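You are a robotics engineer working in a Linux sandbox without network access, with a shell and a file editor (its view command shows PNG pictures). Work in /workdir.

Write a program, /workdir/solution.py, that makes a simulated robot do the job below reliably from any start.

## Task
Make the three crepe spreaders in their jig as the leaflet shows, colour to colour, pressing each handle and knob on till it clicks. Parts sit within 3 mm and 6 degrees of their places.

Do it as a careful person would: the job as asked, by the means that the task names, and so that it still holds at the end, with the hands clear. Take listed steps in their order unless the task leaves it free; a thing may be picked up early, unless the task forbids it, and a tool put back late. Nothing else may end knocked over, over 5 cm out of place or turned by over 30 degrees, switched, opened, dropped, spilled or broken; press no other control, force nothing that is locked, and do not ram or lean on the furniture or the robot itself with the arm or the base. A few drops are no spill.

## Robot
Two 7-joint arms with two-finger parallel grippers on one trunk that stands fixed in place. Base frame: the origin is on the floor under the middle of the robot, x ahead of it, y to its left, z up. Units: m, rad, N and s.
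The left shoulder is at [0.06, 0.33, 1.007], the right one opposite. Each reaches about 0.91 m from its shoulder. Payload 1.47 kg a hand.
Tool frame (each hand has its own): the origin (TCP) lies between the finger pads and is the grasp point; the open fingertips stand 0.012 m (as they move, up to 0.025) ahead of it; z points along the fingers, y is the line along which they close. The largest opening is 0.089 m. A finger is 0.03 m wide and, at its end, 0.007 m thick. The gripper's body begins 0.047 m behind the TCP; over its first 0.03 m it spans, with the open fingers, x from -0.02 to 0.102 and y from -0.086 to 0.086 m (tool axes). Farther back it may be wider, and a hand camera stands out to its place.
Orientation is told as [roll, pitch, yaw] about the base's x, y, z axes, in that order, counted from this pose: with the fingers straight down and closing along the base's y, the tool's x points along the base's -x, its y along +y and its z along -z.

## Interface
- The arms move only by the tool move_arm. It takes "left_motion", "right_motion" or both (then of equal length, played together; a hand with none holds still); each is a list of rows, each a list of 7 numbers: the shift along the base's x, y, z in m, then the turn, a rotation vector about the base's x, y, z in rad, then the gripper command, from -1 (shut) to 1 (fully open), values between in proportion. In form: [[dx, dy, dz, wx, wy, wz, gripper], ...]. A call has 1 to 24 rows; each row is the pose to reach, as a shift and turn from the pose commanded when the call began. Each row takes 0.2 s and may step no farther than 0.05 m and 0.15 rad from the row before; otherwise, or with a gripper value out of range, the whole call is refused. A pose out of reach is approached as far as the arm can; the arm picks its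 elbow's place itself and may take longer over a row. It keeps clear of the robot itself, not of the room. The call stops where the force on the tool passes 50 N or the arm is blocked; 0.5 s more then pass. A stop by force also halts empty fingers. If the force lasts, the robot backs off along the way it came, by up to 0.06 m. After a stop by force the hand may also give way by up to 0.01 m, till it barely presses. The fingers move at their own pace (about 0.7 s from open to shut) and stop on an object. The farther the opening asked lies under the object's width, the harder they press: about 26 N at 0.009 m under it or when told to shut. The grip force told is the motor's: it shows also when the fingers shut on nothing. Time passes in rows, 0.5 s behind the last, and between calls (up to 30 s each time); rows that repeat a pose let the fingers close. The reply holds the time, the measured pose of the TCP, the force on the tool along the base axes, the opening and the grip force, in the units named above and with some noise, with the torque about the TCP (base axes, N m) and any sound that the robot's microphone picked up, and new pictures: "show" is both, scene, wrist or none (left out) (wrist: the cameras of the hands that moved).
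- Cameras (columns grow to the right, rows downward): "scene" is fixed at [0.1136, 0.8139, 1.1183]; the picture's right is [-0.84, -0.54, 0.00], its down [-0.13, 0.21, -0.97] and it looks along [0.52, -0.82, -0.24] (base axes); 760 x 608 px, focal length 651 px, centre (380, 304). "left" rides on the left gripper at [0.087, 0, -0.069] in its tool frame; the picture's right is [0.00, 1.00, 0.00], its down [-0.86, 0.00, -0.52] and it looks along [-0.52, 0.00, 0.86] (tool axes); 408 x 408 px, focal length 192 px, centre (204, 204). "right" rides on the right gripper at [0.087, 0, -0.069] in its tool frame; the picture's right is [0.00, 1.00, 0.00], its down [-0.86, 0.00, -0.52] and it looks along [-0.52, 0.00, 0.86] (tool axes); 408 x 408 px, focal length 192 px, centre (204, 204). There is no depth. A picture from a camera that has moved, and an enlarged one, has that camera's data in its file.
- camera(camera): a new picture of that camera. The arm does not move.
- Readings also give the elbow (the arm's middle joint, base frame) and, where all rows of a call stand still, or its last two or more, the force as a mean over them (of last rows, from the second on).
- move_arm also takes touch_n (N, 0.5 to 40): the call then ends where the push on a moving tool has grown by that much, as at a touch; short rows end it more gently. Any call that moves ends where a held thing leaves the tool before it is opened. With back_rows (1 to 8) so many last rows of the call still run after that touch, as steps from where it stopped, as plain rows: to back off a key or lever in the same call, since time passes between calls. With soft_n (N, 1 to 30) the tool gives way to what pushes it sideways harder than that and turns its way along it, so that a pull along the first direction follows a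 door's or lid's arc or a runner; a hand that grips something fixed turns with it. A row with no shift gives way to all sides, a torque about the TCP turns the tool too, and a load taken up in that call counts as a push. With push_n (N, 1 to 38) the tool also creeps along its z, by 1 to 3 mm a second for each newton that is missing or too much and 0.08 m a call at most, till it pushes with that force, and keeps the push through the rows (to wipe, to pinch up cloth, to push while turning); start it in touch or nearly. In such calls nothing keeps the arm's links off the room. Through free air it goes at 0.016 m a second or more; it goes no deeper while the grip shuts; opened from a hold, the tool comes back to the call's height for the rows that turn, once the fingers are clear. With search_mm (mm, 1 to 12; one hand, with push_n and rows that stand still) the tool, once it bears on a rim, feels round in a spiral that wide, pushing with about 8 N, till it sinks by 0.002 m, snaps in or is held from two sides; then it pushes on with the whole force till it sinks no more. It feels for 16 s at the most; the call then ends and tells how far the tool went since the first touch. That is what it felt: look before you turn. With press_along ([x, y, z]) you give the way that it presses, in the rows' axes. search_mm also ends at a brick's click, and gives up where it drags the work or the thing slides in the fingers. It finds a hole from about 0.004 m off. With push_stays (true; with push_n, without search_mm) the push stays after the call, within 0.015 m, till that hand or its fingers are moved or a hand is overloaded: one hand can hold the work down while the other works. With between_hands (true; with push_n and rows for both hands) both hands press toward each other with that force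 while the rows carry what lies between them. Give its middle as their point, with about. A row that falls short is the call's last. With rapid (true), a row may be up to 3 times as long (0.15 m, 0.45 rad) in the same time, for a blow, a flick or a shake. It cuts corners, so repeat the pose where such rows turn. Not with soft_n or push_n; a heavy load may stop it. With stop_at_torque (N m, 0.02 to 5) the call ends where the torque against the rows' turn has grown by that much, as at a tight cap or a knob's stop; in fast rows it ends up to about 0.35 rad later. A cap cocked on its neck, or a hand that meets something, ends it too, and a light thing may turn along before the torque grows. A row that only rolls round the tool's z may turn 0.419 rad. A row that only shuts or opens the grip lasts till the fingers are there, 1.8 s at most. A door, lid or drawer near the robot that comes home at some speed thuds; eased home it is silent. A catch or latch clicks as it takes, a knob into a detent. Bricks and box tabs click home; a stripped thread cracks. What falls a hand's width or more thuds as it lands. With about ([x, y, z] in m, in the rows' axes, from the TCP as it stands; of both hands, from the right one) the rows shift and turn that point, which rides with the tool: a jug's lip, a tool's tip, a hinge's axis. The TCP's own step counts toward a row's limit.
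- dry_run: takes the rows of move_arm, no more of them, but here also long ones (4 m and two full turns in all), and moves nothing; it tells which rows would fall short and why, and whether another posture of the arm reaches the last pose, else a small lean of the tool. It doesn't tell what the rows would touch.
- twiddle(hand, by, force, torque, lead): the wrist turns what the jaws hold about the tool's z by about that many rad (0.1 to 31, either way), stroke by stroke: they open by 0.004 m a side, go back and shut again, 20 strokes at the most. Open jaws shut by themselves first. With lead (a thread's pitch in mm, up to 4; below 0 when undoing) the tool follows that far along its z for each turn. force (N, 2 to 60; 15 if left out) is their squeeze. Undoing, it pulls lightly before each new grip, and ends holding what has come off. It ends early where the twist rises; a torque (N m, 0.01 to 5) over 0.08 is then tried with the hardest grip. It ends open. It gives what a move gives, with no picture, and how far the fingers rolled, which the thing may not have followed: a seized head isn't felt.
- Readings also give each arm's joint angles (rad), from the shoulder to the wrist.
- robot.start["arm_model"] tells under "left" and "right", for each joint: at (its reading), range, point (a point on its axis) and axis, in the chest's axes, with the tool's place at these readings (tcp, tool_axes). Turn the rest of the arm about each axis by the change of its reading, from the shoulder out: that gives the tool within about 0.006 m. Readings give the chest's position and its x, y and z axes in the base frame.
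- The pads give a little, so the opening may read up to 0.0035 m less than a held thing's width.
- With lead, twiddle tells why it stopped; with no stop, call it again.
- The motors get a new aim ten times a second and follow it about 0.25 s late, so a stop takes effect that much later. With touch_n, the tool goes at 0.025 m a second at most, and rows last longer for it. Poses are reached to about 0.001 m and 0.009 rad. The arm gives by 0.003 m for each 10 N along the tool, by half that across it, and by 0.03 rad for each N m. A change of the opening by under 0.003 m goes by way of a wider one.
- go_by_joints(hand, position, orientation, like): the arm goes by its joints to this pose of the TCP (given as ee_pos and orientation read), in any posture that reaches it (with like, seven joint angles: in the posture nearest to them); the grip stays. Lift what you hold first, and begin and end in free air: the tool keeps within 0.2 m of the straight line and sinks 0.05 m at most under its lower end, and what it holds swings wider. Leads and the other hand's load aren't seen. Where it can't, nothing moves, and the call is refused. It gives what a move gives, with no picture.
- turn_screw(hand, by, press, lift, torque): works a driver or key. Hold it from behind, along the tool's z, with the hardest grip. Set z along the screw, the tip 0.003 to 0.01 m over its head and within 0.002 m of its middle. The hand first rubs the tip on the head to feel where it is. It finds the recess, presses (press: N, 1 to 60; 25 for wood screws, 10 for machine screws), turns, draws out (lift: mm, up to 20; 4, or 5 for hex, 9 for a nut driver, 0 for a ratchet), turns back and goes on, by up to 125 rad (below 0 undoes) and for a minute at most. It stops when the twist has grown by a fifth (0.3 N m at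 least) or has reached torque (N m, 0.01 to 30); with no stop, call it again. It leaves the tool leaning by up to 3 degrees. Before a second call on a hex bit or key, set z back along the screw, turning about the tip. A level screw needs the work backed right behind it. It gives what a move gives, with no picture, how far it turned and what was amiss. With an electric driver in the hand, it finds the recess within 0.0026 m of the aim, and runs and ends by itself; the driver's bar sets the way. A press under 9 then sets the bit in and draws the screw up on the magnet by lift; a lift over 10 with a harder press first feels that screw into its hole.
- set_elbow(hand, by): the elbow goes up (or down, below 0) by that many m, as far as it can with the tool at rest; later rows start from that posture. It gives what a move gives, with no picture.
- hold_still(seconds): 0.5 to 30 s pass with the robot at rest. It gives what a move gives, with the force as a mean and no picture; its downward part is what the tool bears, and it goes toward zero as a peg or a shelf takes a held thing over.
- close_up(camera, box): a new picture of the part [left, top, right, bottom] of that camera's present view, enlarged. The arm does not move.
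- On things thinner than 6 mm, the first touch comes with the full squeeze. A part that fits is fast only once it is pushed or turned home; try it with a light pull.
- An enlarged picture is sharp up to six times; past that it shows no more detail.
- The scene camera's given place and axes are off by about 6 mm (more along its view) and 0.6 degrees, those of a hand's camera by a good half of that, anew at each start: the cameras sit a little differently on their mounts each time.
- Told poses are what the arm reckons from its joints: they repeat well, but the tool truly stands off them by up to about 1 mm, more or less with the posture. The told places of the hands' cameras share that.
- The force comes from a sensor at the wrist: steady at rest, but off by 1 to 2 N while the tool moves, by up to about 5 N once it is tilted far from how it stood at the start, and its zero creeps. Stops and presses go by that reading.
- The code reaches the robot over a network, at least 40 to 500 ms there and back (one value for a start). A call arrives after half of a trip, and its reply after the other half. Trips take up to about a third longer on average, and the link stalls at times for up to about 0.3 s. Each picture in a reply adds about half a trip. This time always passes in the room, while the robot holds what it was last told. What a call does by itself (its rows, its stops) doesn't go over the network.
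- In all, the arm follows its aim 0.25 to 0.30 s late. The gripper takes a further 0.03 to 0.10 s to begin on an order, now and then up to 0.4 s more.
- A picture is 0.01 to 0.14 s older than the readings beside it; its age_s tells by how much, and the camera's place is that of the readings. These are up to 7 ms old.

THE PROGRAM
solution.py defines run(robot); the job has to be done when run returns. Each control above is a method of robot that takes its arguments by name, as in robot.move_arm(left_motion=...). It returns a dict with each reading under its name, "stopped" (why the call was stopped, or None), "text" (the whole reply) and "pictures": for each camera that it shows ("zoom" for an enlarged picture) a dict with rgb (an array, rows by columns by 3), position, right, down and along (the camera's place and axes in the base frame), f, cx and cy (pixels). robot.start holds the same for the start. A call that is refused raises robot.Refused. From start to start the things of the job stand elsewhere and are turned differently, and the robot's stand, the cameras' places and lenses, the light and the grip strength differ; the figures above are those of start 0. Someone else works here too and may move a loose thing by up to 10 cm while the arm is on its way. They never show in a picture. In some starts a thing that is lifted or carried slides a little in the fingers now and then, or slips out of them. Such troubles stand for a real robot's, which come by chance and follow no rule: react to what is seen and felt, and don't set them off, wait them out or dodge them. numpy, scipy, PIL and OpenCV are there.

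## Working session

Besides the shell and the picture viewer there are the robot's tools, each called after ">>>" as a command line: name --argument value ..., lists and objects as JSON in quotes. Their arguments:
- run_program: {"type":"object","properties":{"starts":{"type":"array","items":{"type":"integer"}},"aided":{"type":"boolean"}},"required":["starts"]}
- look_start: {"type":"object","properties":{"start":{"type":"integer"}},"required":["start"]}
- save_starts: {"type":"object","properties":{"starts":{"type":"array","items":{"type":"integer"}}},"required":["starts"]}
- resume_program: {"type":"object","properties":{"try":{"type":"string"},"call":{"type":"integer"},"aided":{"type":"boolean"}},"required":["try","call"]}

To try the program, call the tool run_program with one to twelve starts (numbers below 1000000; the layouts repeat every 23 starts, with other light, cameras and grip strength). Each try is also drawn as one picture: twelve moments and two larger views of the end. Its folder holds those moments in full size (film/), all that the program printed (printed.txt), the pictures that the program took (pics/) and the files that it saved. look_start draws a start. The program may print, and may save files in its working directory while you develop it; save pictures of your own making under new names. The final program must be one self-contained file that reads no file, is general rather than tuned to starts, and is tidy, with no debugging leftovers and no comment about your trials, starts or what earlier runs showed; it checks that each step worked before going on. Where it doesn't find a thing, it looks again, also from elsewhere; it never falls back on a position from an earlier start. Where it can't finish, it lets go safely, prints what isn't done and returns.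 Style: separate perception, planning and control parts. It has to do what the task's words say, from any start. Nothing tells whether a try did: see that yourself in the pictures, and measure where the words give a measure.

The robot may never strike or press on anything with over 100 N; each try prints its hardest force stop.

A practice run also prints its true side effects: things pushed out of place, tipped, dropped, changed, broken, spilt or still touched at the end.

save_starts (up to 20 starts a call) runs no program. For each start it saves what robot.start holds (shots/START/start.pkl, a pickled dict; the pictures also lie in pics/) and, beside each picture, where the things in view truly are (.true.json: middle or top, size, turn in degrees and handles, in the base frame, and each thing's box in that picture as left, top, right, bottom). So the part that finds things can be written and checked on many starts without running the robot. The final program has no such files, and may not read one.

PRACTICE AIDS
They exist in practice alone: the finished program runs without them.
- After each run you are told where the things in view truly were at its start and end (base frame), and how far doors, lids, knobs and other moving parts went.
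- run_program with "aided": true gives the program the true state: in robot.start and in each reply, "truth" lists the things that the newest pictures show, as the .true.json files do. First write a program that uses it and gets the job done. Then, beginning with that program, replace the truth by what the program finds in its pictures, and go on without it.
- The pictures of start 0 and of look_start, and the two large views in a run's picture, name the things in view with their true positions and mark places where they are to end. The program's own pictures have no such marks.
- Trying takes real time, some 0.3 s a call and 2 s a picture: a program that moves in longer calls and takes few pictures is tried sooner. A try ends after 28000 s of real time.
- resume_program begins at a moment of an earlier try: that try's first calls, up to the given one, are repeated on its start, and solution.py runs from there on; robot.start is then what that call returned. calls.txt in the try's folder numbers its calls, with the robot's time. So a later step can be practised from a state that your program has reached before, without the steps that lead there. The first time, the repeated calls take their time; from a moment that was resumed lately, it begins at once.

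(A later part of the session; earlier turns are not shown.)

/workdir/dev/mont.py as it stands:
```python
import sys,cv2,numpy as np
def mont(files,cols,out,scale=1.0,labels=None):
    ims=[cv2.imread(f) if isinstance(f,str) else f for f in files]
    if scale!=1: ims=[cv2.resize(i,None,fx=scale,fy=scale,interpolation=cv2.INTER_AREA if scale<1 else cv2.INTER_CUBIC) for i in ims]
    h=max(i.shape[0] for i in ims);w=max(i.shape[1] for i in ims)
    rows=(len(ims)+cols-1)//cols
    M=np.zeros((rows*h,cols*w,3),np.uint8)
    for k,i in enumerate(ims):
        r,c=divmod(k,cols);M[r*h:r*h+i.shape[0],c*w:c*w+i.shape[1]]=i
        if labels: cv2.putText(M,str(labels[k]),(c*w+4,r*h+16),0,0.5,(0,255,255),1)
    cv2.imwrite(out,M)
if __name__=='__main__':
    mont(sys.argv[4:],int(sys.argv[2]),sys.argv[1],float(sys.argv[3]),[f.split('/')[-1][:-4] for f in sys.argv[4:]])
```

```bash
cd /workdir && sed -n 130,330p runs/007_start2/printed.txt | cut -c1-260
```

```text
[ 158.7]    #88 r J   p=[0.4699, -0.4204, 1.0798] w=0.0418 F=[-0.2, 0.0, 0.1] q=[-0.15 -0.51 -0.06  2.34 -0.03  0.91  0.  ] 
[ 160.9]    #89 l J   p=[0.6815, 0.2178, 1.06] w=0.0887 F=[0.8, 0.0, 0.0] q=[ 0.82  0.38 -0.63  1.5  -0.22  1.06  1.07] 
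[ 163.8]    #90 l 11 [   0.3    0.4 -223.6]  p=[0.6822, 0.2193, 0.8361] w=0.0418 F=[0.6, -0.3, 0.0] q=[ 0.76  0.62 -0.57  1.81 -0.22  0.55  1.24] 
[ 164.7]    #91 l 1 [0. 0. 0.] {'show': 'wrist'} p=[0.6822, 0.2192, 0.8365] w=0.0418 F=[0.7, -0.1, -0.1] 
[ 164.7]  find_again blue bar v[20] p=[0.6838 0.2192 0.7602] z=[0.    0.001 1.   ] yaw=-137.9 sup=1.00 pnt=0.96 n=211 TRUE c=[0.684, 0.219, 0.75] tilt=0 err=[-0.2  0.2  0.2] (0.0s)
[ 168.3]    #92 l 14 [ -0.5  -1.9 -65.1] {'touch_n': 6} p=[0.6816, 0.2167, 0.7707] w=0.0425 F=[0.3, -0.2, 0.1] q=[ 0.74  0.76 -0.54  1.81 -0.2   0.42  1.28] 
[ 169.2]    #93 l 1 [0.1 0.6 0.7]  p=[0.6815, 0.2175, 0.7721] w=0.0425 F=[0.6, -0.3, 0.0] 
[ 170.2]    #94 l 1 [ 0.2 -0.2 -0.7]  p=[0.6818, 0.2173, 0.7709] w=0.0425 F=[0.4, -0.1, -0.2] 
[ 171.1]    #95 l 1 [-0.1  0.   0.5]  p=[0.6819, 0.2173, 0.7724] w=0.0425 F=[0.6, -0.4, -0.2] 
[ 172.6]    #96 l 2 [0. 0. 0.]  p=[0.6818, 0.2174, 0.7722] w=0.022 F=[0.6, -0.2, 0.0] 
[ 174.1]    #97 l 4 [ 0.  0. 40.]  p=[0.6812, 0.2175, 0.8117] w=0.022 F=[0.5, -0.1, -0.6] 
[ 175.0]    #98 l 1 [0. 0. 0.] {'show': 'wrist'} p=[0.6817, 0.2171, 0.8115] w=0.022 F=[0.4, -0.2, -0.7] 
[ 175.0]  find_held blue bar v[21] p=[0.6841 0.2191 0.8003] z=[0.01  0.009 1.   ] yaw=-137.9 sup=0.99 pnt=0.92 n=136 TRUE c=[0.684, 0.219, 0.79] tilt=0 err=[0.  0.  0.3] (0.3s)
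[ 175.0] INSERT
[ 175.0] BRING
[ 179.7]    #100 l 17 [ -44.3 -326.1   13.3]  p=[0.6377, -0.1088, 0.8254] w=0.022 F=[0.3, -0.7, -0.3] q=[ 0.91  0.82 -0.27  1.44 -0.28  0.54  0.96] 
[ 180.6]    #101 l 1 [0. 0. 0.] {'show': 'wrist'} p=[0.6377, -0.1088, 0.8251] w=0.022 F=[0.4, -0.4, -0.4] 
[ 180.6]  find_held blue bar v[22] p=[ 0.6411 -0.1092  0.8133] z=[ 0.01  -0.001  1.   ] yaw=179.9 sup=0.92 pnt=0.92 n=126 TRUE c=[0.641, -0.109, 0.803] tilt=1 err=[ 0.  -0.2  0.3] (0.3s)
[ 180.6]  find_again jig v[22] p=[ 0.6399 -0.0252  0.74  ] z=[ 0.005 -0.001  1.   ] yaw=0.2 sup=0.92 pnt=0.91 n=162 (0.0s)
[ 182.7]    #102 l 5 [ -0.7  -1.1 -21.4] {'touch_n': 6} p=[0.6369, -0.11, 0.8034] w=0.022 F=[0.6, -0.3, 0.0] 
[ 183.6]    #103 l 1 [0. 0. 0.] {'show': 'wrist'} p=[0.6369, -0.11, 0.8036] w=0.022 F=[0.7, -0.4, -0.2] 
[ 183.6]  find_held blue bar v[23] p=[ 0.6404 -0.11    0.7923] z=[0.007 0.    1.   ] yaw=-179.6 sup=0.92 pnt=0.92 n=127 TRUE c=[0.64, -0.11, 0.782] tilt=1 err=[0.3 0.  0.3] (0.3s)
[ 183.6]  find_again jig v[23] p=[ 0.64   -0.0248  0.7404] z=[ 0.005 -0.001  1.   ] yaw=0.2 sup=0.98 pnt=0.97 n=152 (0.0s)
[ 183.6] LOWER
[ 187.0]    #104 l 10 [  0.    0.  -23.9] {'touch_n': 5} p=[0.637, -0.11, 0.7838] w=0.022 F=[0.3, 0.2, 0.6] q=[ 0.92  0.9  -0.28  1.43 -0.28  0.48  1.  ] STOP stopped in row 10 (left hand): the force on the tool changed by as much as was asked; the commanded p
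[ 187.0] LOWER -> True
[ 187.0] RELEASE
[ 188.3]    #105 l 2 [0. 0. 0.]  p=[0.637, -0.1101, 0.7838] w=0.0415 F=[0.6, -0.4, 0.4] 
[ 190.2]    #106 l 6 [ 0.  0. 65.]  p=[0.6361, -0.1101, 0.8492] w=0.0415 F=[0.1, -0.7, 0.1] 
[ 191.1]    #107 l 1 [0. 0. 0.] {'show': 'wrist'} p=[0.6362, -0.11, 0.8488] w=0.0415 F=[0.1, -0.9, 0.1] 
[ 191.1] IS_SEATED blue bar
[ 191.1] IS_SEATED -> True
[ 191.1] FIT_PART red handle
[ 191.1] PICK red handle ('right', array([1.47, 1.15]), array([-0.    , -0.0068,  0.0681]), 0.033, array([-0.76,  0.94,  0.7 ,  0.9 ,  0.58,  1.64, -1.73])) (0.9s)
[ 195.0]    #109 l 10 [  0.    0.  211.2]  p=[0.6372, -0.1098, 1.0601] w=0.0415 F=[1.2, -0.4, 0.7] q=[ 0.88  0.63 -0.23  1.07 -0.22  1.07  0.79] 
[ 197.5]    #110 l J   p=[0.4695, 0.4202, 1.0803] w=0.0415 F=[0.4, -0.4, 0.0] q=[-0.16 -0.51 -0.05  2.33 -0.03  0.92  0.01] 
[ 200.4]    #111 r J   p=[0.6983, -0.3821, 1.0582] w=0.0418 F=[-0.7, 0.7, -0.6] q=[-0.74  0.91  0.67  0.92  0.58  1.62 -1.71] STOP stopped (right hand): the arm was blocked; the commanded pose is now the measured one
[ 203.2]    #112 r J   p=[0.4699, -0.4204, 1.0799] w=0.0418 F=[-0.3, 0.1, 0.1] q=[-0.16 -0.51 -0.05  2.34 -0.03  0.92  0.  ] 
[ 206.4]    #113 r J   p=[0.7001, -0.3787, 1.0682] w=0.0418 F=[-0.8, 0.8, -0.4] q=[-0.73  0.93  0.69  0.88  0.59  1.64 -1.74] STOP stopped (right hand): the arm was blocked (forearm on something outside); the commanded pose is now the measur
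red handle: the arm could not take its posture
[ 206.4] RECOVER
[ 206.4] FIT_PART red handle
[ 206.4] PICK red handle ('right', array([1.47, 1.15]), array([-0.    , -0.0068,  0.0681]), 0.033, array([-0.76,  0.94,  0.7 ,  0.9 ,  0.58,  1.64, -1.73])) (0.9s)
[ 208.2]    #114 r J   p=[0.7, -0.3784, 1.0682] w=0.0418 F=[-0.8, 1.0, -0.8] q=[-0.74  0.94  0.7   0.88  0.59  1.65 -1.73] 
[ 211.1]    #115 r J   p=[0.4698, -0.4206, 1.0797] w=0.0425 F=[-0.1, -0.1, 0.1] q=[-0.16 -0.51 -0.05  2.34 -0.02  0.92  0.  ] 
[ 214.2]    #116 r J   p=[0.7002, -0.3773, 1.0689] w=0.0418 F=[-1.0, 0.8, -0.4] q=[-0.73  0.94  0.7   0.87  0.59  1.65 -1.73] STOP stopped (right hand): the arm was blocked; the commanded pose is now the measured one
red handle: the arm could not take its posture
[ 214.2] RECOVER
[ 214.2] FIT_PART red handle
[ 214.2] PICK red handle ('right', array([1.47, 1.15]), array([-0.    , -0.0068,  0.0681]), 0.033, array([-0.76,  0.94,  0.7 ,  0.9 ,  0.58,  1.64, -1.73])) (0.9s)
[ 216.0]    #117 r J   p=[0.7002, -0.3783, 1.0655] w=0.0425 F=[-0.9, 0.8, -0.4] q=[-0.74  0.94  0.7   0.89  0.59  1.64 -1.73] 
[ 218.9]    #118 r J   p=[0.4696, -0.4201, 1.0798] w=0.0425 F=[-0.2, 0.1, 0.1] q=[-0.16 -0.51 -0.05  2.34 -0.03  0.92  0.01] 
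[ 221.9]    #119 r J   p=[0.699, -0.3788, 1.0681] w=0.0425 F=[-0.7, 2.3, -0.3] q=[-0.73  0.93  0.69  0.88  0.59  1.65 -1.73] STOP stopped (right hand): the arm was blocked; the commanded pose is now the measured one
red handle: the arm could not take its posture
[ 221.9] RECOVER
[ 221.9] FIT_PART red handle
[ 221.9] PICK red handle ('right', array([1.47, 1.15]), array([-0.    , -0.0068,  0.0681]), 0.033, array([-0.76,  0.94,  0.7 ,  0.9 ,  0.58,  1.64, -1.73])) (0.9s)
[ 223.7]    #120 r J   p=[0.7, -0.3784, 1.0689] w=0.0425 F=[-0.8, 0.8, -0.5] q=[-0.73  0.94  0.69  0.88  0.59  1.65 -1.73] 
[ 226.5]    #121 r J   p=[0.4695, -0.4202, 1.0796] w=0.0425 F=[-0.1, 0.1, 0.0] q=[-0.16 -0.52 -0.05  2.34 -0.03  0.91  0.01] 
[ 229.4]    #122 r J   p=[0.6991, -0.3815, 1.0593] w=0.0425 F=[-0.5, 1.5, 0.1] q=[-0.73  0.92  0.67  0.91  0.58  1.63 -1.71] STOP stopped (right hand): the force on the tool passed its limit at 50 N (the readings are from after the stop); t
red handle: the arm could not take its posture
[ 229.4] RECOVER
[ 229.4] FIT_PART red handle
[ 229.4] PICK red handle ('right', array([1.47, 1.15]), array([-0.    , -0.0068,  0.0681]), 0.033, array([-0.76,  0.94,  0.7 ,  0.9 ,  0.58,  1.64, -1.73])) (0.9s)
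[ 231.3]    #123 r J   p=[0.6989, -0.3791, 1.0678] w=0.0418 F=[-0.8, 0.9, -0.5] q=[-0.74  0.93  0.69  0.89  0.59  1.64 -1.73] 
[ 234.1]    #124 r J   p=[0.4695, -0.4205, 1.0803] w=0.0418 F=[0.2, 0.0, 0.0] q=[-0.16 -0.51 -0.05  2.34 -0.02  0.92  0.  ] 
[ 237.0]    #125 r J   p=[0.6983, -0.3817, 1.0585] w=0.0418 F=[-0.9, -0.4, -0.6] q=[-0.74  0.91  0.67  0.92  0.58  1.63 -1.7 ] STOP stopped (right hand): the force on the tool passed its limit at 50 N (the readings are from after the stop); t
red handle: the arm could not take its posture
[ 237.0] RECOVER
[ 237.0] FIT_PART red handle
[ 237.0] PICK red handle ('right', array([1.47, 1.15]), array([-0.    , -0.0068,  0.0681]), 0.033, array([-0.76,  0.94,  0.7 ,  0.9 ,  0.58,  1.64, -1.73])) (0.9s)
[ 239.1]    #126 r J   p=[0.6992, -0.3784, 1.0689] w=0.0418 F=[-0.6, 0.8, -0.5] q=[-0.74  0.93  0.69  0.89  0.6   1.64 -1.73] STOP stopped (right hand): the arm was blocked (forearm on something outside); the commanded pose is now the measur
[ 242.0]    #127 r J   p=[0.4698, -0.4203, 1.0804] w=0.0418 F=[0.1, -0.1, 0.3] q=[-0.16 -0.51 -0.05  2.33 -0.03  0.92  0.01] 
[ 244.8]    #128 r J   p=[0.6995, -0.3791, 1.0693] w=0.0418 F=[-0.7, 1.0, -0.3] q=[-0.74  0.93  0.69  0.89  0.59  1.64 -1.74] 
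red handle: the arm could not take its posture
[ 244.8] RECOVER
[ 244.8] FIT_PART red handle
[ 244.8] PICK red handle ('right', array([1.47, 1.15]), array([-0.    , -0.0068,  0.0681]), 0.033, array([-0.76,  0.94,  0.7 ,  0.9 ,  0.58,  1.64, -1.73])) (1.0s)
[ 246.7]    #129 r J   p=[0.6995, -0.379, 1.0682] w=0.0418 F=[-0.7, 0.8, -0.5] q=[-0.74  0.93  0.69  0.89  0.59  1.64 -1.74] 
[ 249.6]    #130 r J   p=[0.4696, -0.4201, 1.0795] w=0.0418 F=[0.1, 0.0, 0.0] q=[-0.16 -0.51 -0.05  2.34 -0.02  0.92  0.  ] 
[ 252.6]    #131 r J   p=[0.6998, -0.3785, 1.067] w=0.0418 F=[-0.6, 0.8, -0.6] q=[-0.73  0.94  0.68  0.88  0.59  1.65 -1.74] STOP stopped (right hand): the arm was blocked; the commanded pose is now the measured one
red handle: the arm could not take its posture
[ 252.6] RECOVER
[ 252.6] FIT_PART red handle
[ 252.6] PICK red handle ('right', array([1.47, 1.15]), array([-0.    , -0.0068,  0.0681]), 0.033, array([-0.76,  0.94,  0.7 ,  0.9 ,  0.58,  1.64, -1.73])) (1.0s)
[ 254.5]    #132 r J   p=[0.6995, -0.3782, 1.0673] w=0.0418 F=[-0.6, 0.8, -0.6] q=[-0.73  0.94  0.69  0.87  0.59  1.66 -1.73] 
[ 257.4]    #133 r J   p=[0.4698, -0.4202, 1.0799] w=0.0418 F=[-0.1, 0.1, -0.1] q=[-0.16 -0.51 -0.05  2.33 -0.02  0.92  0.  ] 
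[ 260.3]    #134 r J   p=[0.6987, -0.3811, 1.0599] w=0.0425 F=[-0.5, 0.8, -0.5] q=[-0.73  0.92  0.67  0.9   0.58  1.64 -1.7 ] STOP stopped (right hand): the arm was blocked; the commanded pose is now the measured one
red handle: the arm could not take its posture
[ 260.3] RECOVER
[ 260.3] FIT_PART green handle
[ 260.3] PICK green handle ('left', array([-0.99,  1.16]), array([-0.0048,  0.0048,  0.0781]), 0.035, array([ 0.06,  0.66,  0.74,  1.67, -0.65, -0.14,  0.13])) (1.0s)
[ 264.0]    #135 r J   p=[0.4701, -0.4194, 1.0799] w=0.0425 F=[0.0, 0.0, 0.1] q=[-0.16 -0.51 -0.05  2.34 -0.03  0.92  0.01] 
[ 266.4]    #136 l J   p=[0.6164, -0.1852, 1.0599] w=0.0415 F=[0.0, -1.7, 1.0] q=[ 0.07  0.66  0.73  1.67 -0.62 -0.15  0.11] 
[ 269.1]    #137 l 10 [  -0.1    0.1 -193.4]  p=[0.6162, -0.1847, 0.8668] w=0.0347 F=[-0.3, -1.6, 0.9] q=[ 0.34  0.96  0.37  1.67 -0.5  -0.53 -0.02] 
[ 270.0]    #138 l 1 [0. 0. 0.] {'show': 'wrist'} p=[0.6161, -0.1847, 0.867] w=0.0347 F=[-0.2, -1.4, 0.8] 
[ 270.0]  find_again green handle v[25] p=[ 0.6523 -0.2411  0.7623] z=[-0.002  0.005  1.   ] yaw=-10.1 sup=0.76 pnt=0.80 n=94 TRUE c=[0.653, -0.241, 0.831] tilt=0 err=[-0.8  0.2  0.3] (0.0s)
[ 273.6]    #139 l 14 [ 32.1 -50.5 -26.7] {'touch_n': 6} p=[0.6479, -0.2357, 0.8396] w=0.0347 F=[-0.4, -1.9, 0.9] q=[ 0.44  1.17  0.38  1.32 -0.46 -0.4  -0.04] 
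[ 274.5]    #140 l 1 [0.3 0.5 0.7]  p=[0.6493, -0.2352, 0.8406] w=0.0347 F=[-0.3, -1.4, 1.3] 
[ 275.4]    #141 l 1 [-1.1  0.  -0.3]  p=[0.6477, -0.2348, 0.8405] w=0.0347 F=[0.0, -1.5, 0.7] 
[ 276.3]    #142 l 1 [ 0.5 -0.4 -0.2]  p=[0.6472, -0.2349, 0.8406] w=0.0347 F=[0.1, -1.9, 1.0] 
[ 277.6]    #143 l 2 [0. 0. 0.]  p=[0.648, -0.2357, 0.841] w=0.0143 F=[0.3, -1.7, 1.8] 
[ 279.1]    #144 l 4 [ 0.  0. 40.]  p=[0.648, -0.2355, 0.8797] w=0.0143 F=[0.1, -1.7, 0.5] 
[ 280.0]    #145 l 1 [0. 0. 0.] {'show': 'wrist'} p=[0.648, -0.2357, 0.8799] w=0.0143 F=[-0.1, -1.6, 0.6] 
[ 280.0]  find_held green handle v[26] p=[ 0.6519 -0.2406  0.8008] z=[-0.001 -0.002  1.   ] yaw=-10.1 sup=0.74 pnt=0.82 n=84 TRUE c=[0.653, -0.241, 0.87] tilt=0 err=[-1.2  0.3 -0.2] (0.3s)
[ 280.0] INSERT
[ 280.0] BRING
[ 283.6]    #147 l 11 [-29.2 233.6  10.9]  p=[0.6184, -0.0017, 0.8913] w=0.0143 F=[0.0, -2.2, 1.0] q=[ 0.12  0.64  0.28  2.16 -0.5  -0.76  0.03] 
[ 284.5]    #148 l 1 [0. 0. 0.] {'show': 'wrist'} p=[0.6186, -0.002, 0.8912] w=0.0143 F=[0.2, -2.0, 0.6] 
[ 284.5]  find_held green handle v[27] p=[ 0.6229 -0.0069  0.8116] z=[0.007 0.001 1.   ] yaw=-0.0 sup=0.85 pnt=0.76 n=95 TRUE c=[0.624, -0.007, 0.881] tilt=0 err=[-0.6  0.2 -0.4] (0.3s)
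[ 284.5]  find_again green bar v[27] p=[ 0.6394 -0.0253  0.7717] z=[ 0.004 -0.001  1.   ] yaw=0.0 sup=0.88 pnt=0.75 n=14 TRUE c=[0.64, -0.025, 0.762] tilt=0 err=[-0.6 -0.3 -0.3] (0.0s)
[ 287.0]    #149 l 7 [ 16.2 -18.5 -21.9] {'touch_n': 6} p=[0.6352, -0.0203, 0.8691] w=0.0143 F=[-0.3, -1.8, 1.0] 
[ 287.9]    #150 l 1 [0. 0. 0.] {'show': 'wrist'} p=[0.6351, -0.0202, 0.8693] w=0.0143 F=[-0.4, -1.9, 0.9] 
[ 287.9]  find_held green handle v[28, 29] p=[ 0.6393 -0.0248  0.7893] z=[ 0.012 -0.002  1.   ] yaw=-0.0 sup=0.86 pnt=0.81 n=125 TRUE c=[0.641, -0.025, 0.859] tilt=0 err=[-0.9  0.  -0.7] (0.4s)
[ 287.9]  find_again green bar v[28, 29] p=[ 0.6395 -0.0258  0.7716] z=[ 0.004 -0.     1.   ] yaw=0.6 sup=0.96 pnt=0.86 n=51 TRUE c=[0.64, -0.025, 0.762] tilt=0 err=[-0.6 -0.8 -0.4] (0.0s)
[ 289.6]    #152 l 1 [-0.4 -0.9  0.3]  p=[0.6346, -0.021, 0.8691] w=0.0143 F=[0.0, -1.8, 1.0] 
[ 290.5]    #153 l 1 [ 0.1 -0.1  0.5]  p=[0.6347, -0.0212, 0.8708] w=0.0143 F=[0.5, -1.7, 0.7] 
[ 291.4]    #154 l 1 [-0.   0.1 -1.2]  p=[0.6346, -0.0209, 0.8687] w=0.0143 F=[-0.1, -2.0, 0.8] 
[ 291.4] LOWER
[ 293.3]    #155 l 9 [  0.    0.  -21.1] {'touch_n': 5} p=[0.6345, -0.0209, 0.8622] w=0.0143 F=[0.4, -1.5, 1.5] STOP stopped in row 6 (left hand): the force on the tool changed by as much as was asked; the commanded pose now li
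[ 294.2]    #156 l 1 [-0.1  0.   0. ]  p=[0.6345, -0.0211, 0.8624] w=0.0143 F=[0.1, -1.9, 1.1] 
[ 295.8]    #157 l 6 [  0.    0.  -14.8] {'touch_n': 8} p=[0.6351, -0.0212, 0.8616] w=0.0143 F=[-0.1, -1.8, 0.8] STOP stopped in row 4 (left hand): the force on the tool changed by as much as was asked; the commanded pose now li
[ 296.6]    #158 l 1 [ 0.6 -0.1  0. ]  p=[0.6351, -0.0211, 0.8616] w=0.0143 F=[0.1, -1.6, 0.5] 
[ 296.6] LOWER -> False
[ 297.7]    #159 l 2 [0. 0. 8.] {'touch_n': 6} p=[0.635, -0.0213, 0.8698] w=0.0143 F=[0.2, -1.8, 0.7] 
[ 298.6]    #160 l 1 [-0.3  0.2 -0.2] {'touch_n': 6} p=[0.6351, -0.0212, 0.8699] w=0.0143 F=[0.1, -1.5, 0.6] 
[ 299.5]    #161 l 1 [0. 0. 0.] {'show': 'wrist'} p=[0.6351, -0.0213, 0.8697] w=0.0143 F=[0.0, -1.6, 0.4] 
[ 299.5]  find_held green handle v[30, 31] p=[ 0.6389 -0.0254  0.7901] z=[ 0.017 -0.011  1.   ] yaw=0.8 sup=0.84 pnt=0.76 n=121 TRUE c=[0.641, -0.026, 0.86] tilt=1 err=[-0.9 -0.2 -0.9] (0.4s)
[ 299.5]  find_again green bar v[30, 31] p=[ 0.6387 -0.0267  0.7716] z=[ 0.004 -0.     1.   ] yaw=0.7 sup=1.00 pnt=0.83 n=51 TRUE c=[0.64, -0.025, 0.762] tilt=0 err=[-1.3 -1.7 -0.4] (0.0s)
[ 301.3]    #163 l 1 [-1.2 -0.4 -0.6]  p=[0.6339, -0.0213, 0.8687] w=0.0143 F=[-0.1, -2.1, 1.0] 
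[ 302.2]    #164 l 1 [ 0.  -0.4  0.4]  p=[0.634, -0.0213, 0.8688] w=0.0143 F=[-0.3, -2.2, 0.9] 
[ 303.1]    #165 l 1 [-0.1 -0.4  0.3]  p=[0.633, -0.0227, 0.87] w=0.0143 F=[-0.4, -2.1, 0.8] 
[ 303.1] LOWER
[ 304.9]    #166 l 10 [  0.    0.  -22.9] {'touch_n': 5} p=[0.6339, -0.0224, 0.8628] w=0.0143 F=[-0.3, -2.0, 1.5] q=[ 0.18  0.77  0.26  2.05 -0.44 -0.79 -0.02] STOP stopped in row 6 (left hand): the force on the tool changed by as much as was asked; the comman
[ 305.9]    #167 l 1 [0.9 0.3 0. ]  p=[0.6347, -0.0221, 0.8624] w=0.0143 F=[-0.1, -1.5, 0.7] 
[ 307.4]    #168 l 7 [  0.    0.  -15.3] {'touch_n': 8} p=[0.6352, -0.0222, 0.8617] w=0.0143 F=[0.0, -2.0, 0.9] STOP stopped in row 4 (left hand): the force on the tool changed by as much as was asked; the commanded pose now li
[ 308.3]    #169 l 1 [ 0.5 -0.1  0. ]  p=[0.6353, -0.0224, 0.8619] w=0.0143 F=[-0.1, -1.7, 0.8] 
[ 308.3] LOWER -> False
[ 309.4]    #170 l 2 [0.  0.  7.2] {'touch_n': 6} p=[0.6353, -0.0224, 0.8688] w=0.0143 F=[-0.4, -2.1, 0.5] 
[ 310.3]    #171 l 1 [-1.4  0.7  0.3] {'touch_n': 6} p=[0.6339, -0.0214, 0.8699] w=0.0143 F=[-0.2, -1.8, 0.6] 
[ 311.2]    #172 l 1 [0. 0. 0.] {'show': 'wrist'} p=[0.6337, -0.0216, 0.8695] w=0.0143 F=[-0.1, -1.8, 0.6] 
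[ 311.2]  find_held green handle v[32, 33] p=[ 0.6379 -0.0253  0.7906] z=[ 0.012 -0.011  1.   ] yaw=0.8 sup=0.82 pnt=0.74 n=121 TRUE c=[0.639, -0.027, 0.86] tilt=0 err=[-0.3  1.  -0.4] (0.3s)
[ 311.2]  find_again green bar v[32, 33] p=[ 0.6389 -0.0264  0.7716] z=[0.004 0.    1.   ] yaw=0.8 sup=1.00 pnt=0.86 n=52 TRUE c=[0.64, -0.025, 0.762] tilt=0 err=[-1.1 -1.4 -0.4] (0.0s)
[ 312.8]    #174 l 1 [ 0.4 -0.2 -1. ]  p=[0.6336, -0.0214, 0.8679] w=0.0143 F=[0.1, -1.6, 1.0] 
[ 313.7]    #175 l 1 [ 0.5 -0.4  0.6]  p=[0.6346, -0.0214, 0.8692] w=0.0143 F=[-0.2, -2.1, 0.5] 
[ 314.6]    #176 l 1 [-0.5 -0.4 -0.7]  p=[0.6339, -0.0227, 0.868] w=0.0143 F=[0.0, -1.9, 0.7] 
[ 314.6] LOWER
[ 316.4]    #177 l 9 [  0.    0.  -21.5] {'touch_n': 5} p=[0.6341, -0.0231, 0.8626] w=0.0143 F=[0.6, -1.7, 1.3] STOP stopped in row 6 (left hand): the force on the tool changed by as much as was asked; the commanded pose now li
[ 317.2]    #178 l 1 [ 0.2 -0.4  0. ]  p=[0.6341, -0.0231, 0.8626] w=0.0143 F=[0.1, -1.8, 1.5] 
[ 318.9]    #179 l 7 [  0.    0.  -16.1] {'touch_n': 8} p=[0.6345, -0.0229, 0.8623] w=0.0143 F=[-0.3, -1.9, 2.1] STOP stopped in row 5 (left hand): the force on the tool changed by as much as was asked; the commanded pose now li
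[ 319.8]    #180 l 1 [0.4 0.2 0. ]  p=[0.6345, -0.0229, 0.8623] w=0.0143 F=[-0.1, -2.0, 2.0] 
[ 319.8] LOWER -> False
[ 320.9]    #181 l 2 [0.  0.  6.2] {'touch_n': 6} p=[0.6346, -0.0226, 0.8679] w=0.0143 F=[-0.2, -1.9, 1.1] 
[ 321.8]    #182 l 1 [-0.5  0.8  0.6] {'touch_n': 6} p=[0.6346, -0.0215, 0.8691] w=0.0143 F=[-0.1, -1.9, 1.2] 
[ 322.7]    #183 l 1 [0. 0. 0.] {'show': 'wrist'} p=[0.6346, -0.0216, 0.8691] w=0.0143 F=[-0.3, -1.9, 0.8] 
[ 322.7]  find_held green handle v[34, 35] p=[ 0.6382 -0.025   0.7899] z=[ 0.015 -0.013  1.   ] yaw=0.8 sup=0.80 pnt=0.78 n=121 TRUE c=[0.64, -0.027, 0.86] tilt=0 err=[-0.7  1.1 -1.1] (0.3s)
[ 322.7]  find_again green bar v[34, 35] p=[ 0.6388 -0.0266  0.7716] z=[0.004 0.    1.   ] yaw=0.8 sup=0.98 pnt=0.83 n=49 TRUE c=[0.64, -0.025, 0.762] tilt=0 err=[-1.2 -1.6 -0.4] (0.0s)
[ 324.3]    #185 l 1 [-0.3 -0.5 -0.4]  p=[0.6339, -0.0224, 0.8681] w=0.0143 F=[0.1, -1.9, 0.9] 
[ 325.2]    #186 l 1 [0.4 0.3 0.6]  p=[0.6339, -0.0215, 0.8691] w=0.0143 F=[-0.1, -1.8, 0.9] 
[ 326.1]    #187 l 1 [ 0.4 -0.6 -0.4]  p=[0.6349, -0.0223, 0.8693] w=0.0143 F=[0.1, -2.1, 1.0] 
[ 326.1] LOWER
[ 327.9]    #188 l 10 [  0.    0.  -22.6] {'touch_n': 5} p=[0.6349, -0.0223, 0.8623] w=0.0143 F=[0.2, -1.9, 1.3] q=[ 0.18  0.8   0.26  2.04 -0.42 -0.83 -0.04] STOP stopped in row 6 (left hand): the force on the tool changed by as much as was asked; the command
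[ 328.8]    #189 l 1 [0. 0. 0.]  p=[0.6348, -0.0223, 0.8623] w=0.0143 F=[0.0, -1.8, 1.6] 
[ 330.4]    #190 l 7 [  0.    0.  -15.6] {'touch_n': 8} p=[0.6349, -0.0224, 0.8622] w=0.0143 F=[-0.2, -1.5, 2.3] STOP stopped in row 4 (left hand): the force on the tool changed by as much as was asked; the commanded pose now li
[ 331.3]    #191 l 1 [ 0.1 -0.1  0. ]  p=[0.6349, -0.0224, 0.8623] w=0.0143 F=[0.0, -1.9, 1.7] 
[ 331.3] LOWER -> False
[ 332.4]    #192 l 2 [0.  0.  6.4] {'touch_n': 6} p=[0.6349, -0.0232, 0.869] w=0.0143 F=[0.0, -2.0, 0.8] 
green handle: it didn't go in
[ 332.4] RECOVER
[ 333.9]    #193 l 24 [   0.    0. -120.] {'touch_n': 6} p=[0.6349, -0.0232, 0.8622] w=0.0143 F=[-0.6, -1.7, 2.1] q=[ 0.18  0.8   0.26  2.04 -0.42 -0.83 -0.04] STOP stopped in row 4 (left hand): the force on the tool changed by as much as was asked; the comman
[ 333.9] RELEASE
[ 335.2]    #194 l 2 [0. 0. 0.]  p=[0.6349, -0.0231, 0.8621] w=0.0353 F=[0.1, -1.9, 1.0] 
[ 337.1]    #195 l 6 [-43.1  42.6  23.5]  p=[0.5914, 0.02, 0.8856] w=0.0353 F=[0.3, -1.7, 0.9] 
[ 337.1] FIT_PART green handle
[ 337.1] FIND green handle
[ 340.0]    #197 l 10 [ -0.5 -18.2  57. ]  p=[0.5913, 0.0019, 0.9426] w=0.0353 F=[-0.2, -0.5, 0.2] q=[ 0.05  0.33  0.55  1.89 -0.29  0.58  0.2 ] 
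[ 341.5]    #198 l 2 [0. 0. 0.]  p=[0.5912, 0.0016, 0.9427] w=0.0887 F=[0.0, -0.1, -0.1] 
[ 342.4]    #199 l 1 [0. 0. 0.] {'show': 'wrist'} p=[0.5912, 0.0016, 0.9426] w=0.0887 F=[-0.3, -0.3, -0.2] 
[ 342.4]  find_upright green handle v[36] None TRUE c=[0.621, -0.007, 0.844] tilt=19 (0.1s)
[ 345.6]    #201 l 10 [-70.2 105.7 -92.8]  p=[0.5206, 0.1077, 0.8504] w=0.0887 F=[-0.6, -1.9, 1.0] q=[-0.55  0.71  0.66  2.58 -0.66 -0.89 -0.38] 
[ 346.5]    #202 l 1 [0. 0. 0.] {'show': 'wrist'} p=[0.5206, 0.1077, 0.8502] w=0.0887 F=[-0.7, -1.9, 0.8] 
[ 346.5]  find_upright green handle v[37] p=[ 0.626  -0.0102  0.7619] z=[-0.022 -0.016  1.   ] yaw=-3.4 sup=0.66 pnt=0.58 n=94 TRUE c=[0.621, -0.007, 0.844] tilt=19 err=[  3.5  -4.3 -13.1] (0.1s)
[ 346.5] PICK green handle ('right', array([0.73, 1.18]), array([-0.0048, -0.0048,  0.0781]), 0.035, array([ 0.04,  0.07,  0.17,  2.32, -0.95, -0.59,  0.63])) (1.0s)
[ 350.5]    #204 l 10 [  0.    0.  209.8]  p=[0.5214, 0.108, 1.0594] w=0.0887 F=[0.1, -1.7, 0.6] q=[-1.02 -0.04  1.01  2.37 -1.37 -0.81  0.88] 
[ 353.3]    #205 l J   p=[0.4702, 0.4196, 1.0807] w=0.0887 F=[0.2, -0.3, -0.1] q=[-0.17 -0.51 -0.04  2.33 -0.02  0.92  0.  ] 
[ 355.9]    #206 r J   p=[0.5743, -0.0552, 1.06] w=0.0418 F=[-0.6, 0.6, -0.4] q=[ 0.14  0.07  0.07  2.32 -0.95 -0.59  0.64] 
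[ 358.6]    #207 r 10 [  -0.1   -0.6 -195.3]  p=[0.5744, -0.0568, 0.8651] w=0.0353 F=[-0.8, 0.8, -0.3] q=[ 0.19  0.62  0.12  2.38 -0.46 -1.02  0.  ] 
[ 359.5]    #208 r 1 [0. 0. 0.] {'show': 'wrist'} p=[0.5744, -0.0568, 0.8653] w=0.0353 F=[-0.8, 0.8, -0.2] 
[ 359.5]  find_again green handle v[38] None TRUE c=[0.621, -0.007, 0.844] tilt=19 (0.0s)
[ 359.5]  find_upright green handle v[38] None TRUE c=[0.621, -0.007, 0.844] tilt=19 (0.1s)
green handle: it is no longer there
[ 359.5] RECOVER
[ 359.5] FIT_PART green handle
[ 359.5] FIND green handle
[ 362.1]    #210 r 7 [-39.5  -5.   57. ]  p=[0.534, -0.061, 0.9218] w=0.0353 F=[-0.3, 0.3, -0.2] 
[ 363.6]    #211 r 2 [0. 0. 0.]  p=[0.5342, -0.061, 0.9217] w=0.0887 F=[-0.2, 0.4, -0.3] 
[ 364.5]    #212 r 1 [0. 0. 0.] {'show': 'wrist'} p=[0.5342, -0.061, 0.9217] w=0.0887 F=[-0.2, 0.4, -0.3] 
[ 364.5]  find_upright green handle v[39] None TRUE c=[0.621, -0.007, 0.844] tilt=19 (0.1s)
[ 368.1]    #214 r 12 [91.1 46.3 28.5]  p=[0.6257, -0.0152, 0.95] w=0.0887 F=[-0.1, 0.0, -0.3] q=[ 0.11  0.62  0.52  1.33 -0.2   1.17 -0.81] 
[ 369.0]    #215 r 1 [0. 0. 0.] {'show': 'wrist'} p=[0.6256, -0.0152, 0.9504] w=0.0887 F=[-0.1, 0.0, -0.2] 
[ 369.0]  find_upright green handle v[40] None TRUE c=[0.621, -0.007, 0.844] tilt=19 (0.1s)
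```

```bash
cd /workdir && cat dev/load.py dev/lay.py dev/pl1.py; cat build.sh; ls runs/007_start2 runs/007_start2/pics | head -40
```

```text
import glob,pickle,json,sys,time
for _f in sorted(glob.glob('/workdir/src/[a-y]_*.py')): exec(compile(open(_f).read(),_f,'exec'))
sys.path.insert(0,'/workdir/dev')
from mont import mont
np.set_printoptions(precision=4,suppress=True,linewidth=200)
_s=pickle.load(open('/workdir/shots/0/start.pkl','rb'))
_R0=np.diag([-1.,1,-1])
def tool_of(r,side): return pose(r[side+'_ee_pos'],Rotation.from_euler('xyz',r[side+'_orientation']).as_matrix()@_R0)
def told(p): return pose(p['position'],turn(turn_vector(np.column_stack([p['right'],p['down'],p['along']]))))
_M=inverse(tool_of(_s,'left'))@told(_s['pictures']['left'])
def mkview(p,lens,w=0.0888): return View(p,lens,told(p)@inverse(_M),w)
def draw(view,items,k=2,boxes=(),reach=.001):
    im=cv2.resize(view.rgb[:,:,::-1].astype(np.uint8),None,fx=k,fy=k,interpolation=cv2.INTER_CUBIC)
    for shape,at in items:
        e=trace(shape,at,view,reach,Boxes(view.gripper+list(boxes)))
        if e is None: continue
        px=view.project(carry(at,e.points))[0];g=e.found&(np.abs(misfit(e,at))<0.6+0.0005*e.scale)
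        for p,o in zip(px,g): cv2.circle(im,tuple(int(round(x)) for x in (p+.5)*k-.5),1,(255,255,0) if o else (255,0,255),-1)
    return im
def fs(f): return 'None' if f is None else f"p={f.pose[:3,3]} z={f.pose[:3,2].round(3)} yaw={np.degrees(heading_of(f.pose[:3,0])):.1f} sup={f.support:.2f} pnt={f.painted:.2f} n={f.count} sd={(f.spread*1000).round(2)}"
exec(open('/workdir/dev/load.py').read())
COL={'short':RED,'medium':GREEN,'long':BLUE,'red':RED,'green':GREEN,'blue':BLUE}
def truth_of(n):
    T={}
    for f in glob.glob(f'/workdir/shots/{n}/pics/*.true.json'):
        for t in json.load(open(f))['things']: T[t['name']]=t
    return T
def world_of(n):
    w=World();T=truth_of(n)
    for name,t in T.items():
        k=name.split();c=np.array(t['centre']);yaw=np.radians(t['yaw'])
        if k[-1]=='bar': w.bars[COL[k[0]]].pose=pose((*c[:2],.76),turn(Z*(yaw+np.pi/2)))
        elif k[-1]=='handle': w.handles[COL[k[0]]].pose=pose((*c[:2],.762)); w.stand.pose=pose((*c[:2],TABLE),turn(Z*yaw)) if k[0]=='long' else w.stand.pose
        elif k[-1]=='knob': w.knobs[COL[k[0]]].pose=pose((*c[:2],TABLE))
    return w
if __name__=='__main__':
    out={}
    for n in range(23):
        s=pickle.load(open(f'/workdir/shots/{n}/start.pkl','rb'));w=world_of(n)
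        V=[mkview(s['pictures'][c],Lens()) for c in ('left','right')]
        sc=View(s['pictures']['scene'],Lens(),pose((0,0,5)),0.08)
        lf=find_leaflet(V);w.leaflet.pose=lf
        f=find_upright(w.jig,V,w)
        f2=find_upright(w.jig,[sc],w) if f is None else None
        print(n,fs(f),'|',fs(f2),'|',None if lf is None else (lf[:3,3],round(heading_of(lf[:3,0]),2)))
        out[n]=((f or f2).pose if (f or f2) else None,lf)
    pickle.dump(out,open('/workdir/dev/jigs.pkl','wb'))
import sys
__name__='x'
exec(open('/workdir/dev/lay.py').read())
JY={0:-.074,1:-.074,2:-.025,3:.077,4:.026,5:.08,6:-.074,7:.026,8:.075,9:.026,10:.075,11:.026,12:.127,13:.08,14:.026,15:-.074,16:-.074,17:.15,18:.026,19:.026,20:-.074,21:.077,22:.026}
def ht(R):
    f=np.cross(Z,R[:3,1]);return np.round([heading_of(f),np.arctan2(R[:3,2]@unit(f),-R[2,2])],2)
for n in map(int,sys.argv[1:]):
    s=pickle.load(open(f'/workdir/shots/{n}/start.pkl','rb'));w=world_of(n)
    w.jig.pose=pose((.64,JY[n],TABLE));w.leaflet.pose=pose((.828,JY[n]+.3,TABLE))
    arms=[Arm(s,a) for a in('left','right')]
    for a in arms: a.tool,a.joints=a.home,a.home_joints
    P=Planner(w,arms)
    for part in w.parts:
        t=time.time();goal=w.seat(part)
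        p=P.pick(part,[goal])
        if p is None: print(n,part,'NO PLAN',part.pose[:3,3],round(time.time()-t,1))
        else:
            tool=part.pose@p.grip;q=p.arm.easiest(tool[None])[0][0]
            pl=P.place(p.arm,part,inverse(p.grip),[goal],shifted(tool,Z*LIFT),q)
            print(n,part,p.arm.side,'pick',ht(tool),'tcp',p.grip[:3,3],'open',round(p.opening-part.width,3),'place',pl and ht(pl.goal@pl.spin@p.grip),'q',q.round(1),p.approach.joints.round(1),round(time.time()-t,1))
        part.pose=goal
#!/bin/bash
cd /workdir
if [ "$1" = final ]; then cat src/[a-y]_*.py > solution.py; else cat src/[a-z]_*.py $1 > solution.py; fi
python3 -m py_compile solution.py && rm -rf __pycache__ && wc -l solution.py
runs/007_start2:
calls.txt
film
film.png
pics
printed.txt
solution.py
views.pkl

runs/007_start2/pics:
000_left.json
000_left.png
000_right.json
000_right.png
000_scene.json
000_scene.png
008_left.json
008_left.png
011_right.json
011_right.png
015_right.json
015_right.png
019_right.json
019_right.png
022_right.json
022_right.png
026_right.json
026_right.png
034_left.json
034_left.png
038_left.json
038_left.png
042_left.json
042_left.png
046_left.json
046_left.png
054_right.json
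054_right.png
063_right.json
063_right.png
```

```bash
cd /workdir && sed -n 330,707p runs/007_start2/printed.txt | grep -v "None TRUE" | cut -c1-220 | grep -n -i -E "blue|knob|LOWER|PRESS|snap|STOP|heard" | cut -c1-230 | head -120
```

```text
46:[ 495.0] FIT_PART blue handle
47:[ 495.0] PICK blue handle ('right', array([-0.21,  1.3 ]), array([-0.0072,  0.    ,  0.087 ]), 0.037, array([ 0.34,  0.1 ,  0.13,  2.42,  0.92, -0.86, -0.52])) (1.0s)
53:[ 506.5]  find_again blue handle v[57] p=[ 0.6795 -0.2823  0.7622] z=[-0.002 -0.     1.   ] yaw=-4.5 sup=0.75 pnt=0.88 n=114 TRUE c=[0.68, -0.283, 0.841] tilt=0 err=[-0.6  0.7  0.2] (0.0s)
59:[ 514.9]  find_held blue handle v[58] p=[ 0.6803 -0.283   0.7986] z=[ 0.015 -0.002  1.   ] yaw=-19.5 sup=0.77 pnt=0.86 n=121 TRUE c=[0.68, -0.283, 0.881] tilt=0 err=[ 1.4 -0.1 -3.4] (0.3s)
64:[ 518.9]  find_held blue handle v[59] p=[ 0.593  -0.1103  0.8059] z=[0.213 0.013 0.977] yaw=0.3 sup=0.72 pnt=0.87 n=121 TRUE c=[0.614, -0.11, 0.895] tilt=1 err=[ -4.1   0.7 -11.9] (0.4s)
65:blue handle: it can't be put in as it is held
67:[ 523.5]    #290 r 24 [   0.     0.  -117.1] {'touch_n': 6} p=[0.6065, -0.1108, 0.8708] w=0.0164 F=[-1.1, -0.1, 1.8] q=[ 0.48  0.76  0.2   2.22  0.68 -1.26 -0.22] STOP stopped in row 9 (right hand): the force on the tool
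71:[ 526.7] FIT_PART blue handle
72:[ 526.7] FIND blue handle
78:[ 537.9]  find_upright blue handle v[61] p=[ 0.6158 -0.1207  0.7621] z=[-0.012 -0.005  1.   ] yaw=4.3 sup=0.62 pnt=0.78 n=53 TRUE c=[0.614, -0.11, 0.863] tilt=0 err=[  0.8 -11.1 -21.9] (0.1s)
79:[ 537.9] PICK blue handle ('left', array([-0.71,  1.31]), array([-0.0051,  0.0051,  0.087 ]), 0.037, array([ 0.53,  0.24,  0.14,  2.27, -0.05, -0.66, -0.01])) (1.1s)
85:blue handle: it is no longer there
87:[ 550.0] FIT_PART blue handle
88:[ 550.0] FIND blue handle
98:[ 570.4]  find_upright blue handle v[66] p=[ 0.6354 -0.0972  0.762 ] z=[0.003 0.001 1.   ] yaw=-5.2 sup=0.83 pnt=0.91 n=85 TRUE c=[0.614, -0.11, 0.863] tilt=0 err=[ 21.6  12.9 -22. ] (0.1s)
99:[ 570.4] PICK blue handle ('right', array([0.43, 1.3 ]), array([-0.0063, -0.0036,  0.087 ]), 0.037, array([ 0.24, -0.02,  0.07,  2.6 , -0.18, -0.74,  0.1 ])) (1.1s)
105:blue handle: it is no longer there
107:[ 582.6] FIT_PART blue handle
108:[ 582.6] FIND blue handle
114:[ 592.9]  find_upright blue handle v[69] p=[ 0.6082 -0.1249  0.7621] z=[-0.002 -0.002  1.   ] yaw=3.1 sup=0.58 pnt=0.61 n=59 TRUE c=[0.614, -0.11, 0.863] tilt=0 err=[ -6.  -15.1 -21.9] (0.1s)
115:[ 592.9] PICK blue handle ('left', array([-0.73,  1.3 ]), array([-0.0051,  0.0051,  0.087 ]), 0.037, array([ 0.52,  0.23,  0.14,  2.27, -0.1 , -0.66,  0.02])) (1.3s)
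121:blue handle: it is no longer there
123:[ 605.8] FIT_PART blue handle
124:[ 605.8] FIND blue handle
134:[ 626.4]  find_upright blue handle v[74] p=[ 0.6351 -0.0971  0.762 ] z=[0.003 0.    1.   ] yaw=-4.3 sup=0.82 pnt=0.90 n=84 TRUE c=[0.614, -0.11, 0.863] tilt=0 err=[ 21.4  12.9 -22. ] (0.1s)
135:[ 626.4] PICK blue handle ('right', array([0.45, 1.3 ]), array([-0.0063, -0.0036,  0.087 ]), 0.037, array([ 0.22, -0.02,  0.06,  2.59, -0.25, -0.74,  0.14])) (1.1s)
141:blue handle: it is no longer there
143:[ 638.1] FIT_PART blue handle
144:[ 638.1] FIND blue handle
155:[ 663.5]  find_upright blue handle v[79] p=[ 0.6313 -0.1159  0.7621] z=[ 0.003 -0.002  1.   ] yaw=-6.2 sup=0.71 pnt=0.76 n=72 TRUE c=[0.614, -0.11, 0.863] tilt=0 err=[ 17.6  -6.  -21.9] (0.1s)
156:[ 663.5] PICK blue handle ('right', array([0.68, 1.3 ]), array([-0.0051, -0.0051,  0.087 ]), 0.037, array([-0.03,  0.09, -0.03,  2.42, -1.  , -0.88,  0.55])) (1.1s)
161:blue handle: it is no longer there
163:[ 673.5] FIT_PART blue handle
164:[ 673.5] FIND blue handle
176:[ 700.0]  find_upright blue handle v[84] p=[ 0.6308 -0.1155  0.7621] z=[ 0.003 -0.004  1.   ] yaw=-4.1 sup=0.79 pnt=0.83 n=80 TRUE c=[0.614, -0.11, 0.863] tilt=0 err=[ 17.1  -5.8 -21.9] (0.2s)
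177:[ 700.0] PICK blue handle ('right', array([0.71, 1.3 ]), array([-0.0051, -0.0051,  0.087 ]), 0.037, array([-0.04,  0.12, -0.05,  2.38, -1.07, -0.91,  0.59])) (1.1s)
182:blue handle: it is no longer there
184:[ 709.9] FIT_PART blue handle
185:[ 709.9] FIND blue handle
197:[ 736.2]  find_upright blue handle v[89] p=[ 0.6304 -0.1155  0.7621] z=[ 0.004 -0.003  1.   ] yaw=-0.2 sup=0.77 pnt=0.84 n=77 TRUE c=[0.614, -0.11, 0.863] tilt=0 err=[ 16.7  -5.8 -21.9] (0.1s)
198:[ 736.2] PICK blue handle ('left', array([-0.79,  1.3 ]), array([-0.0051,  0.0051,  0.087 ]), 0.037, array([ 0.36,  0.28,  0.17,  2.19, -0.41, -0.64,  0.21])) (1.1s)
204:blue handle: it is no longer there
206:[ 747.6] FIT_PART red knob
207:[ 747.6] PICK red knob ('right', array([0.22, 0.65]), array([-0.0016, -0.0004,  0.0299]), 0.046, array([ 0.7 , -0.54, -0.55,  2.47, -0.45,  0.52,  0.23])) (1.0s)
213:[ 761.9]  find_again red knob v[91] p=[ 0.5247 -0.2691  0.7402] z=[ 0. -0.  1.] yaw=-6.0 sup=0.97 pnt=0.90 n=28 TRUE c=[0.524, -0.27, 0.755] tilt=0 err=[ 0.7  0.9 -0.3] (0.0s)
221:[ 772.0]  find_held red knob v[92] p=[ 0.524  -0.2683  0.7807] z=[ 0.001 -0.     1.   ] yaw=-6.0 sup=0.97 pnt=0.92 n=36 TRUE c=[0.524, -0.269, 0.795] tilt=0 err=[-0.   0.7  0.2] (0.2s)
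226:[ 776.0]  find_held red knob v[93] p=[ 0.6668 -0.3195  0.9107] z=[0.    0.005 1.   ] yaw=-20.7 sup=1.00 pnt=0.95 n=39 TRUE c=[0.667, -0.32, 0.925] tilt=1 err=[-0.2  0.5  0.2] (0.3s)
227:red knob: the red handle isn't seen in its place
230:[ 784.0]    #434 r 16 [ -0.2   0.2 -79.9] {'touch_n': 6} p=[0.6658, -0.3199, 0.7906] w=0.0257 F=[-0.5, 0.1, 1.2] q=[ 0.21  0.56 -0.1   2.19  0.38 -0.26 -0.16] STOP stopped in row 8 (right hand): the force on the tool cha
234:[ 787.3] FIT_PART red knob
235:[ 787.3] FIND red knob
239:[ 791.8]  find_upright red knob v[94] p=[ 0.651  -0.3327  0.74  ] z=[0. 0. 1.] yaw=-0.3 sup=0.67 pnt=0.60 n=12 TRUE c=[0.648, -0.335, 0.753] tilt=92 err=[3.  2.3 1.5] (0.0s)
240:[ 791.8] PICK red knob ('right', array([0.52, 0.85]), array([-0.0073, -0.0042,  0.0325]), 0.046, array([-1.62,  0.87,  1.72,  2.12, -0.82,  0.48, -0.09])) (0.4s)
243:[ 800.5]    #444 r 11 [   0.5   -8.7 -225.3]  p=[0.6422, -0.3294, 1.0596] w=0.0459 F=[-0.7, 0.5, 0.3] q=[-1.62  0.8   1.71  2.14 -0.71  0.44 -0.17] STOP stopped in row 3 (right hand): the arm was blocked (forearm on some
244:red knob: the way down was blocked
246:[ 800.5] FIT_PART red knob
247:[ 800.5] PICK red knob ('right', array([0.52, 0.85]), array([-0.0073, -0.0042,  0.0325]), 0.046, array([-1.62,  0.87,  1.72,  2.12, -0.82,  0.48, -0.09])) (0.5s)
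249:[ 804.3]    #446 r 11 [   0.1   -3.8 -225.3]  p=[0.6417, -0.3309, 1.0466] w=0.0459 F=[-0.7, 0.5, 0.2] q=[-1.62  0.79  1.68  2.16 -0.72  0.4  -0.17] STOP stopped in row 3 (right hand): the arm was blocked (forearm on some
250:red knob: the way down was blocked
252:[ 804.3] FIT_PART red knob
253:[ 804.3] PICK red knob ('right', array([0.52, 0.85]), array([-0.0073, -0.0042,  0.0325]), 0.046, array([-1.62,  0.87,  1.72,  2.12, -0.82,  0.48, -0.09])) (0.4s)
256:[ 809.4]    #450 r 11 [   1.    -4.  -224.3]  p=[0.6422, -0.3321, 1.0483] w=0.0459 F=[-0.7, 0.1, -0.1] q=[-1.63  0.78  1.68  2.16 -0.7   0.39 -0.18] STOP stopped in row 3 (right hand): the arm was blocked (forearm on som
257:red knob: the way down was blocked
259:[ 809.4] FIT_PART red knob
260:[ 809.4] PICK red knob ('right', array([0.52, 0.85]), array([-0.0073, -0.0042,  0.0325]), 0.046, array([-1.62,  0.87,  1.72,  2.12, -0.82,  0.48, -0.09])) (0.4s)
263:[ 814.4]    #454 r 11 [   0.6   -3.5 -224.8]  p=[0.6421, -0.3331, 1.0481] w=0.0459 F=[-0.6, 0.3, 0.0] q=[-1.63  0.78  1.68  2.16 -0.7   0.4  -0.18] STOP stopped in row 3 (right hand): the arm was blocked (forearm on some
264:red knob: the way down was blocked
266:[ 814.4] FIT_PART red knob
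267:[ 814.4] PICK red knob ('right', array([0.52, 0.85]), array([-0.0073, -0.0042,  0.0325]), 0.046, array([-1.62,  0.87,  1.72,  2.12, -0.82,  0.48, -0.09])) (0.5s)
270:[ 819.5]    #458 r 11 [   0.7   -3.8 -224.5]  p=[0.6419, -0.3322, 1.0488] w=0.0459 F=[-0.3, 0.5, 0.2] q=[-1.63  0.78  1.69  2.16 -0.7   0.4  -0.18] STOP stopped in row 3 (right hand): the arm was blocked (forearm on some
271:red knob: the way down was blocked
273:[ 819.5] FIT_PART red knob
274:[ 819.5] PICK red knob ('right', array([0.52, 0.85]), array([-0.0073, -0.0042,  0.0325]), 0.046, array([-1.62,  0.87,  1.72,  2.12, -0.82,  0.48, -0.09])) (0.5s)
277:[ 826.5]    #462 r 11 [   0.4   -4.7 -224.5]  p=[0.6361, -0.3237, 1.0431] w=0.0459 F=[-0.3, 0.2, -0.1] q=[-1.63  0.77  1.7   2.18 -0.7   0.39 -0.18] STOP stopped in row 3 (right hand): the arm was blocked (forearm on som
278:red knob: the way down was blocked
280:[ 826.5] FIT_PART red knob
281:[ 826.5] PICK red knob ('right', array([0.52, 0.85]), array([-0.0073, -0.0042,  0.0325]), 0.046, array([-1.62,  0.87,  1.72,  2.12, -0.82,  0.48, -0.09])) (0.4s)
284:[ 833.0]    #466 r 11 [   1.2   -4.7 -225.2]  p=[0.6388, -0.3287, 1.0535] w=0.0459 F=[-0.3, 0.4, 0.2] q=[-1.64  0.77  1.71  2.16 -0.68  0.41 -0.18] STOP stopped in row 3 (right hand): the arm was blocked (forearm on some
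285:red knob: the way down was blocked
287:[ 833.0] FIT_PART green knob
```

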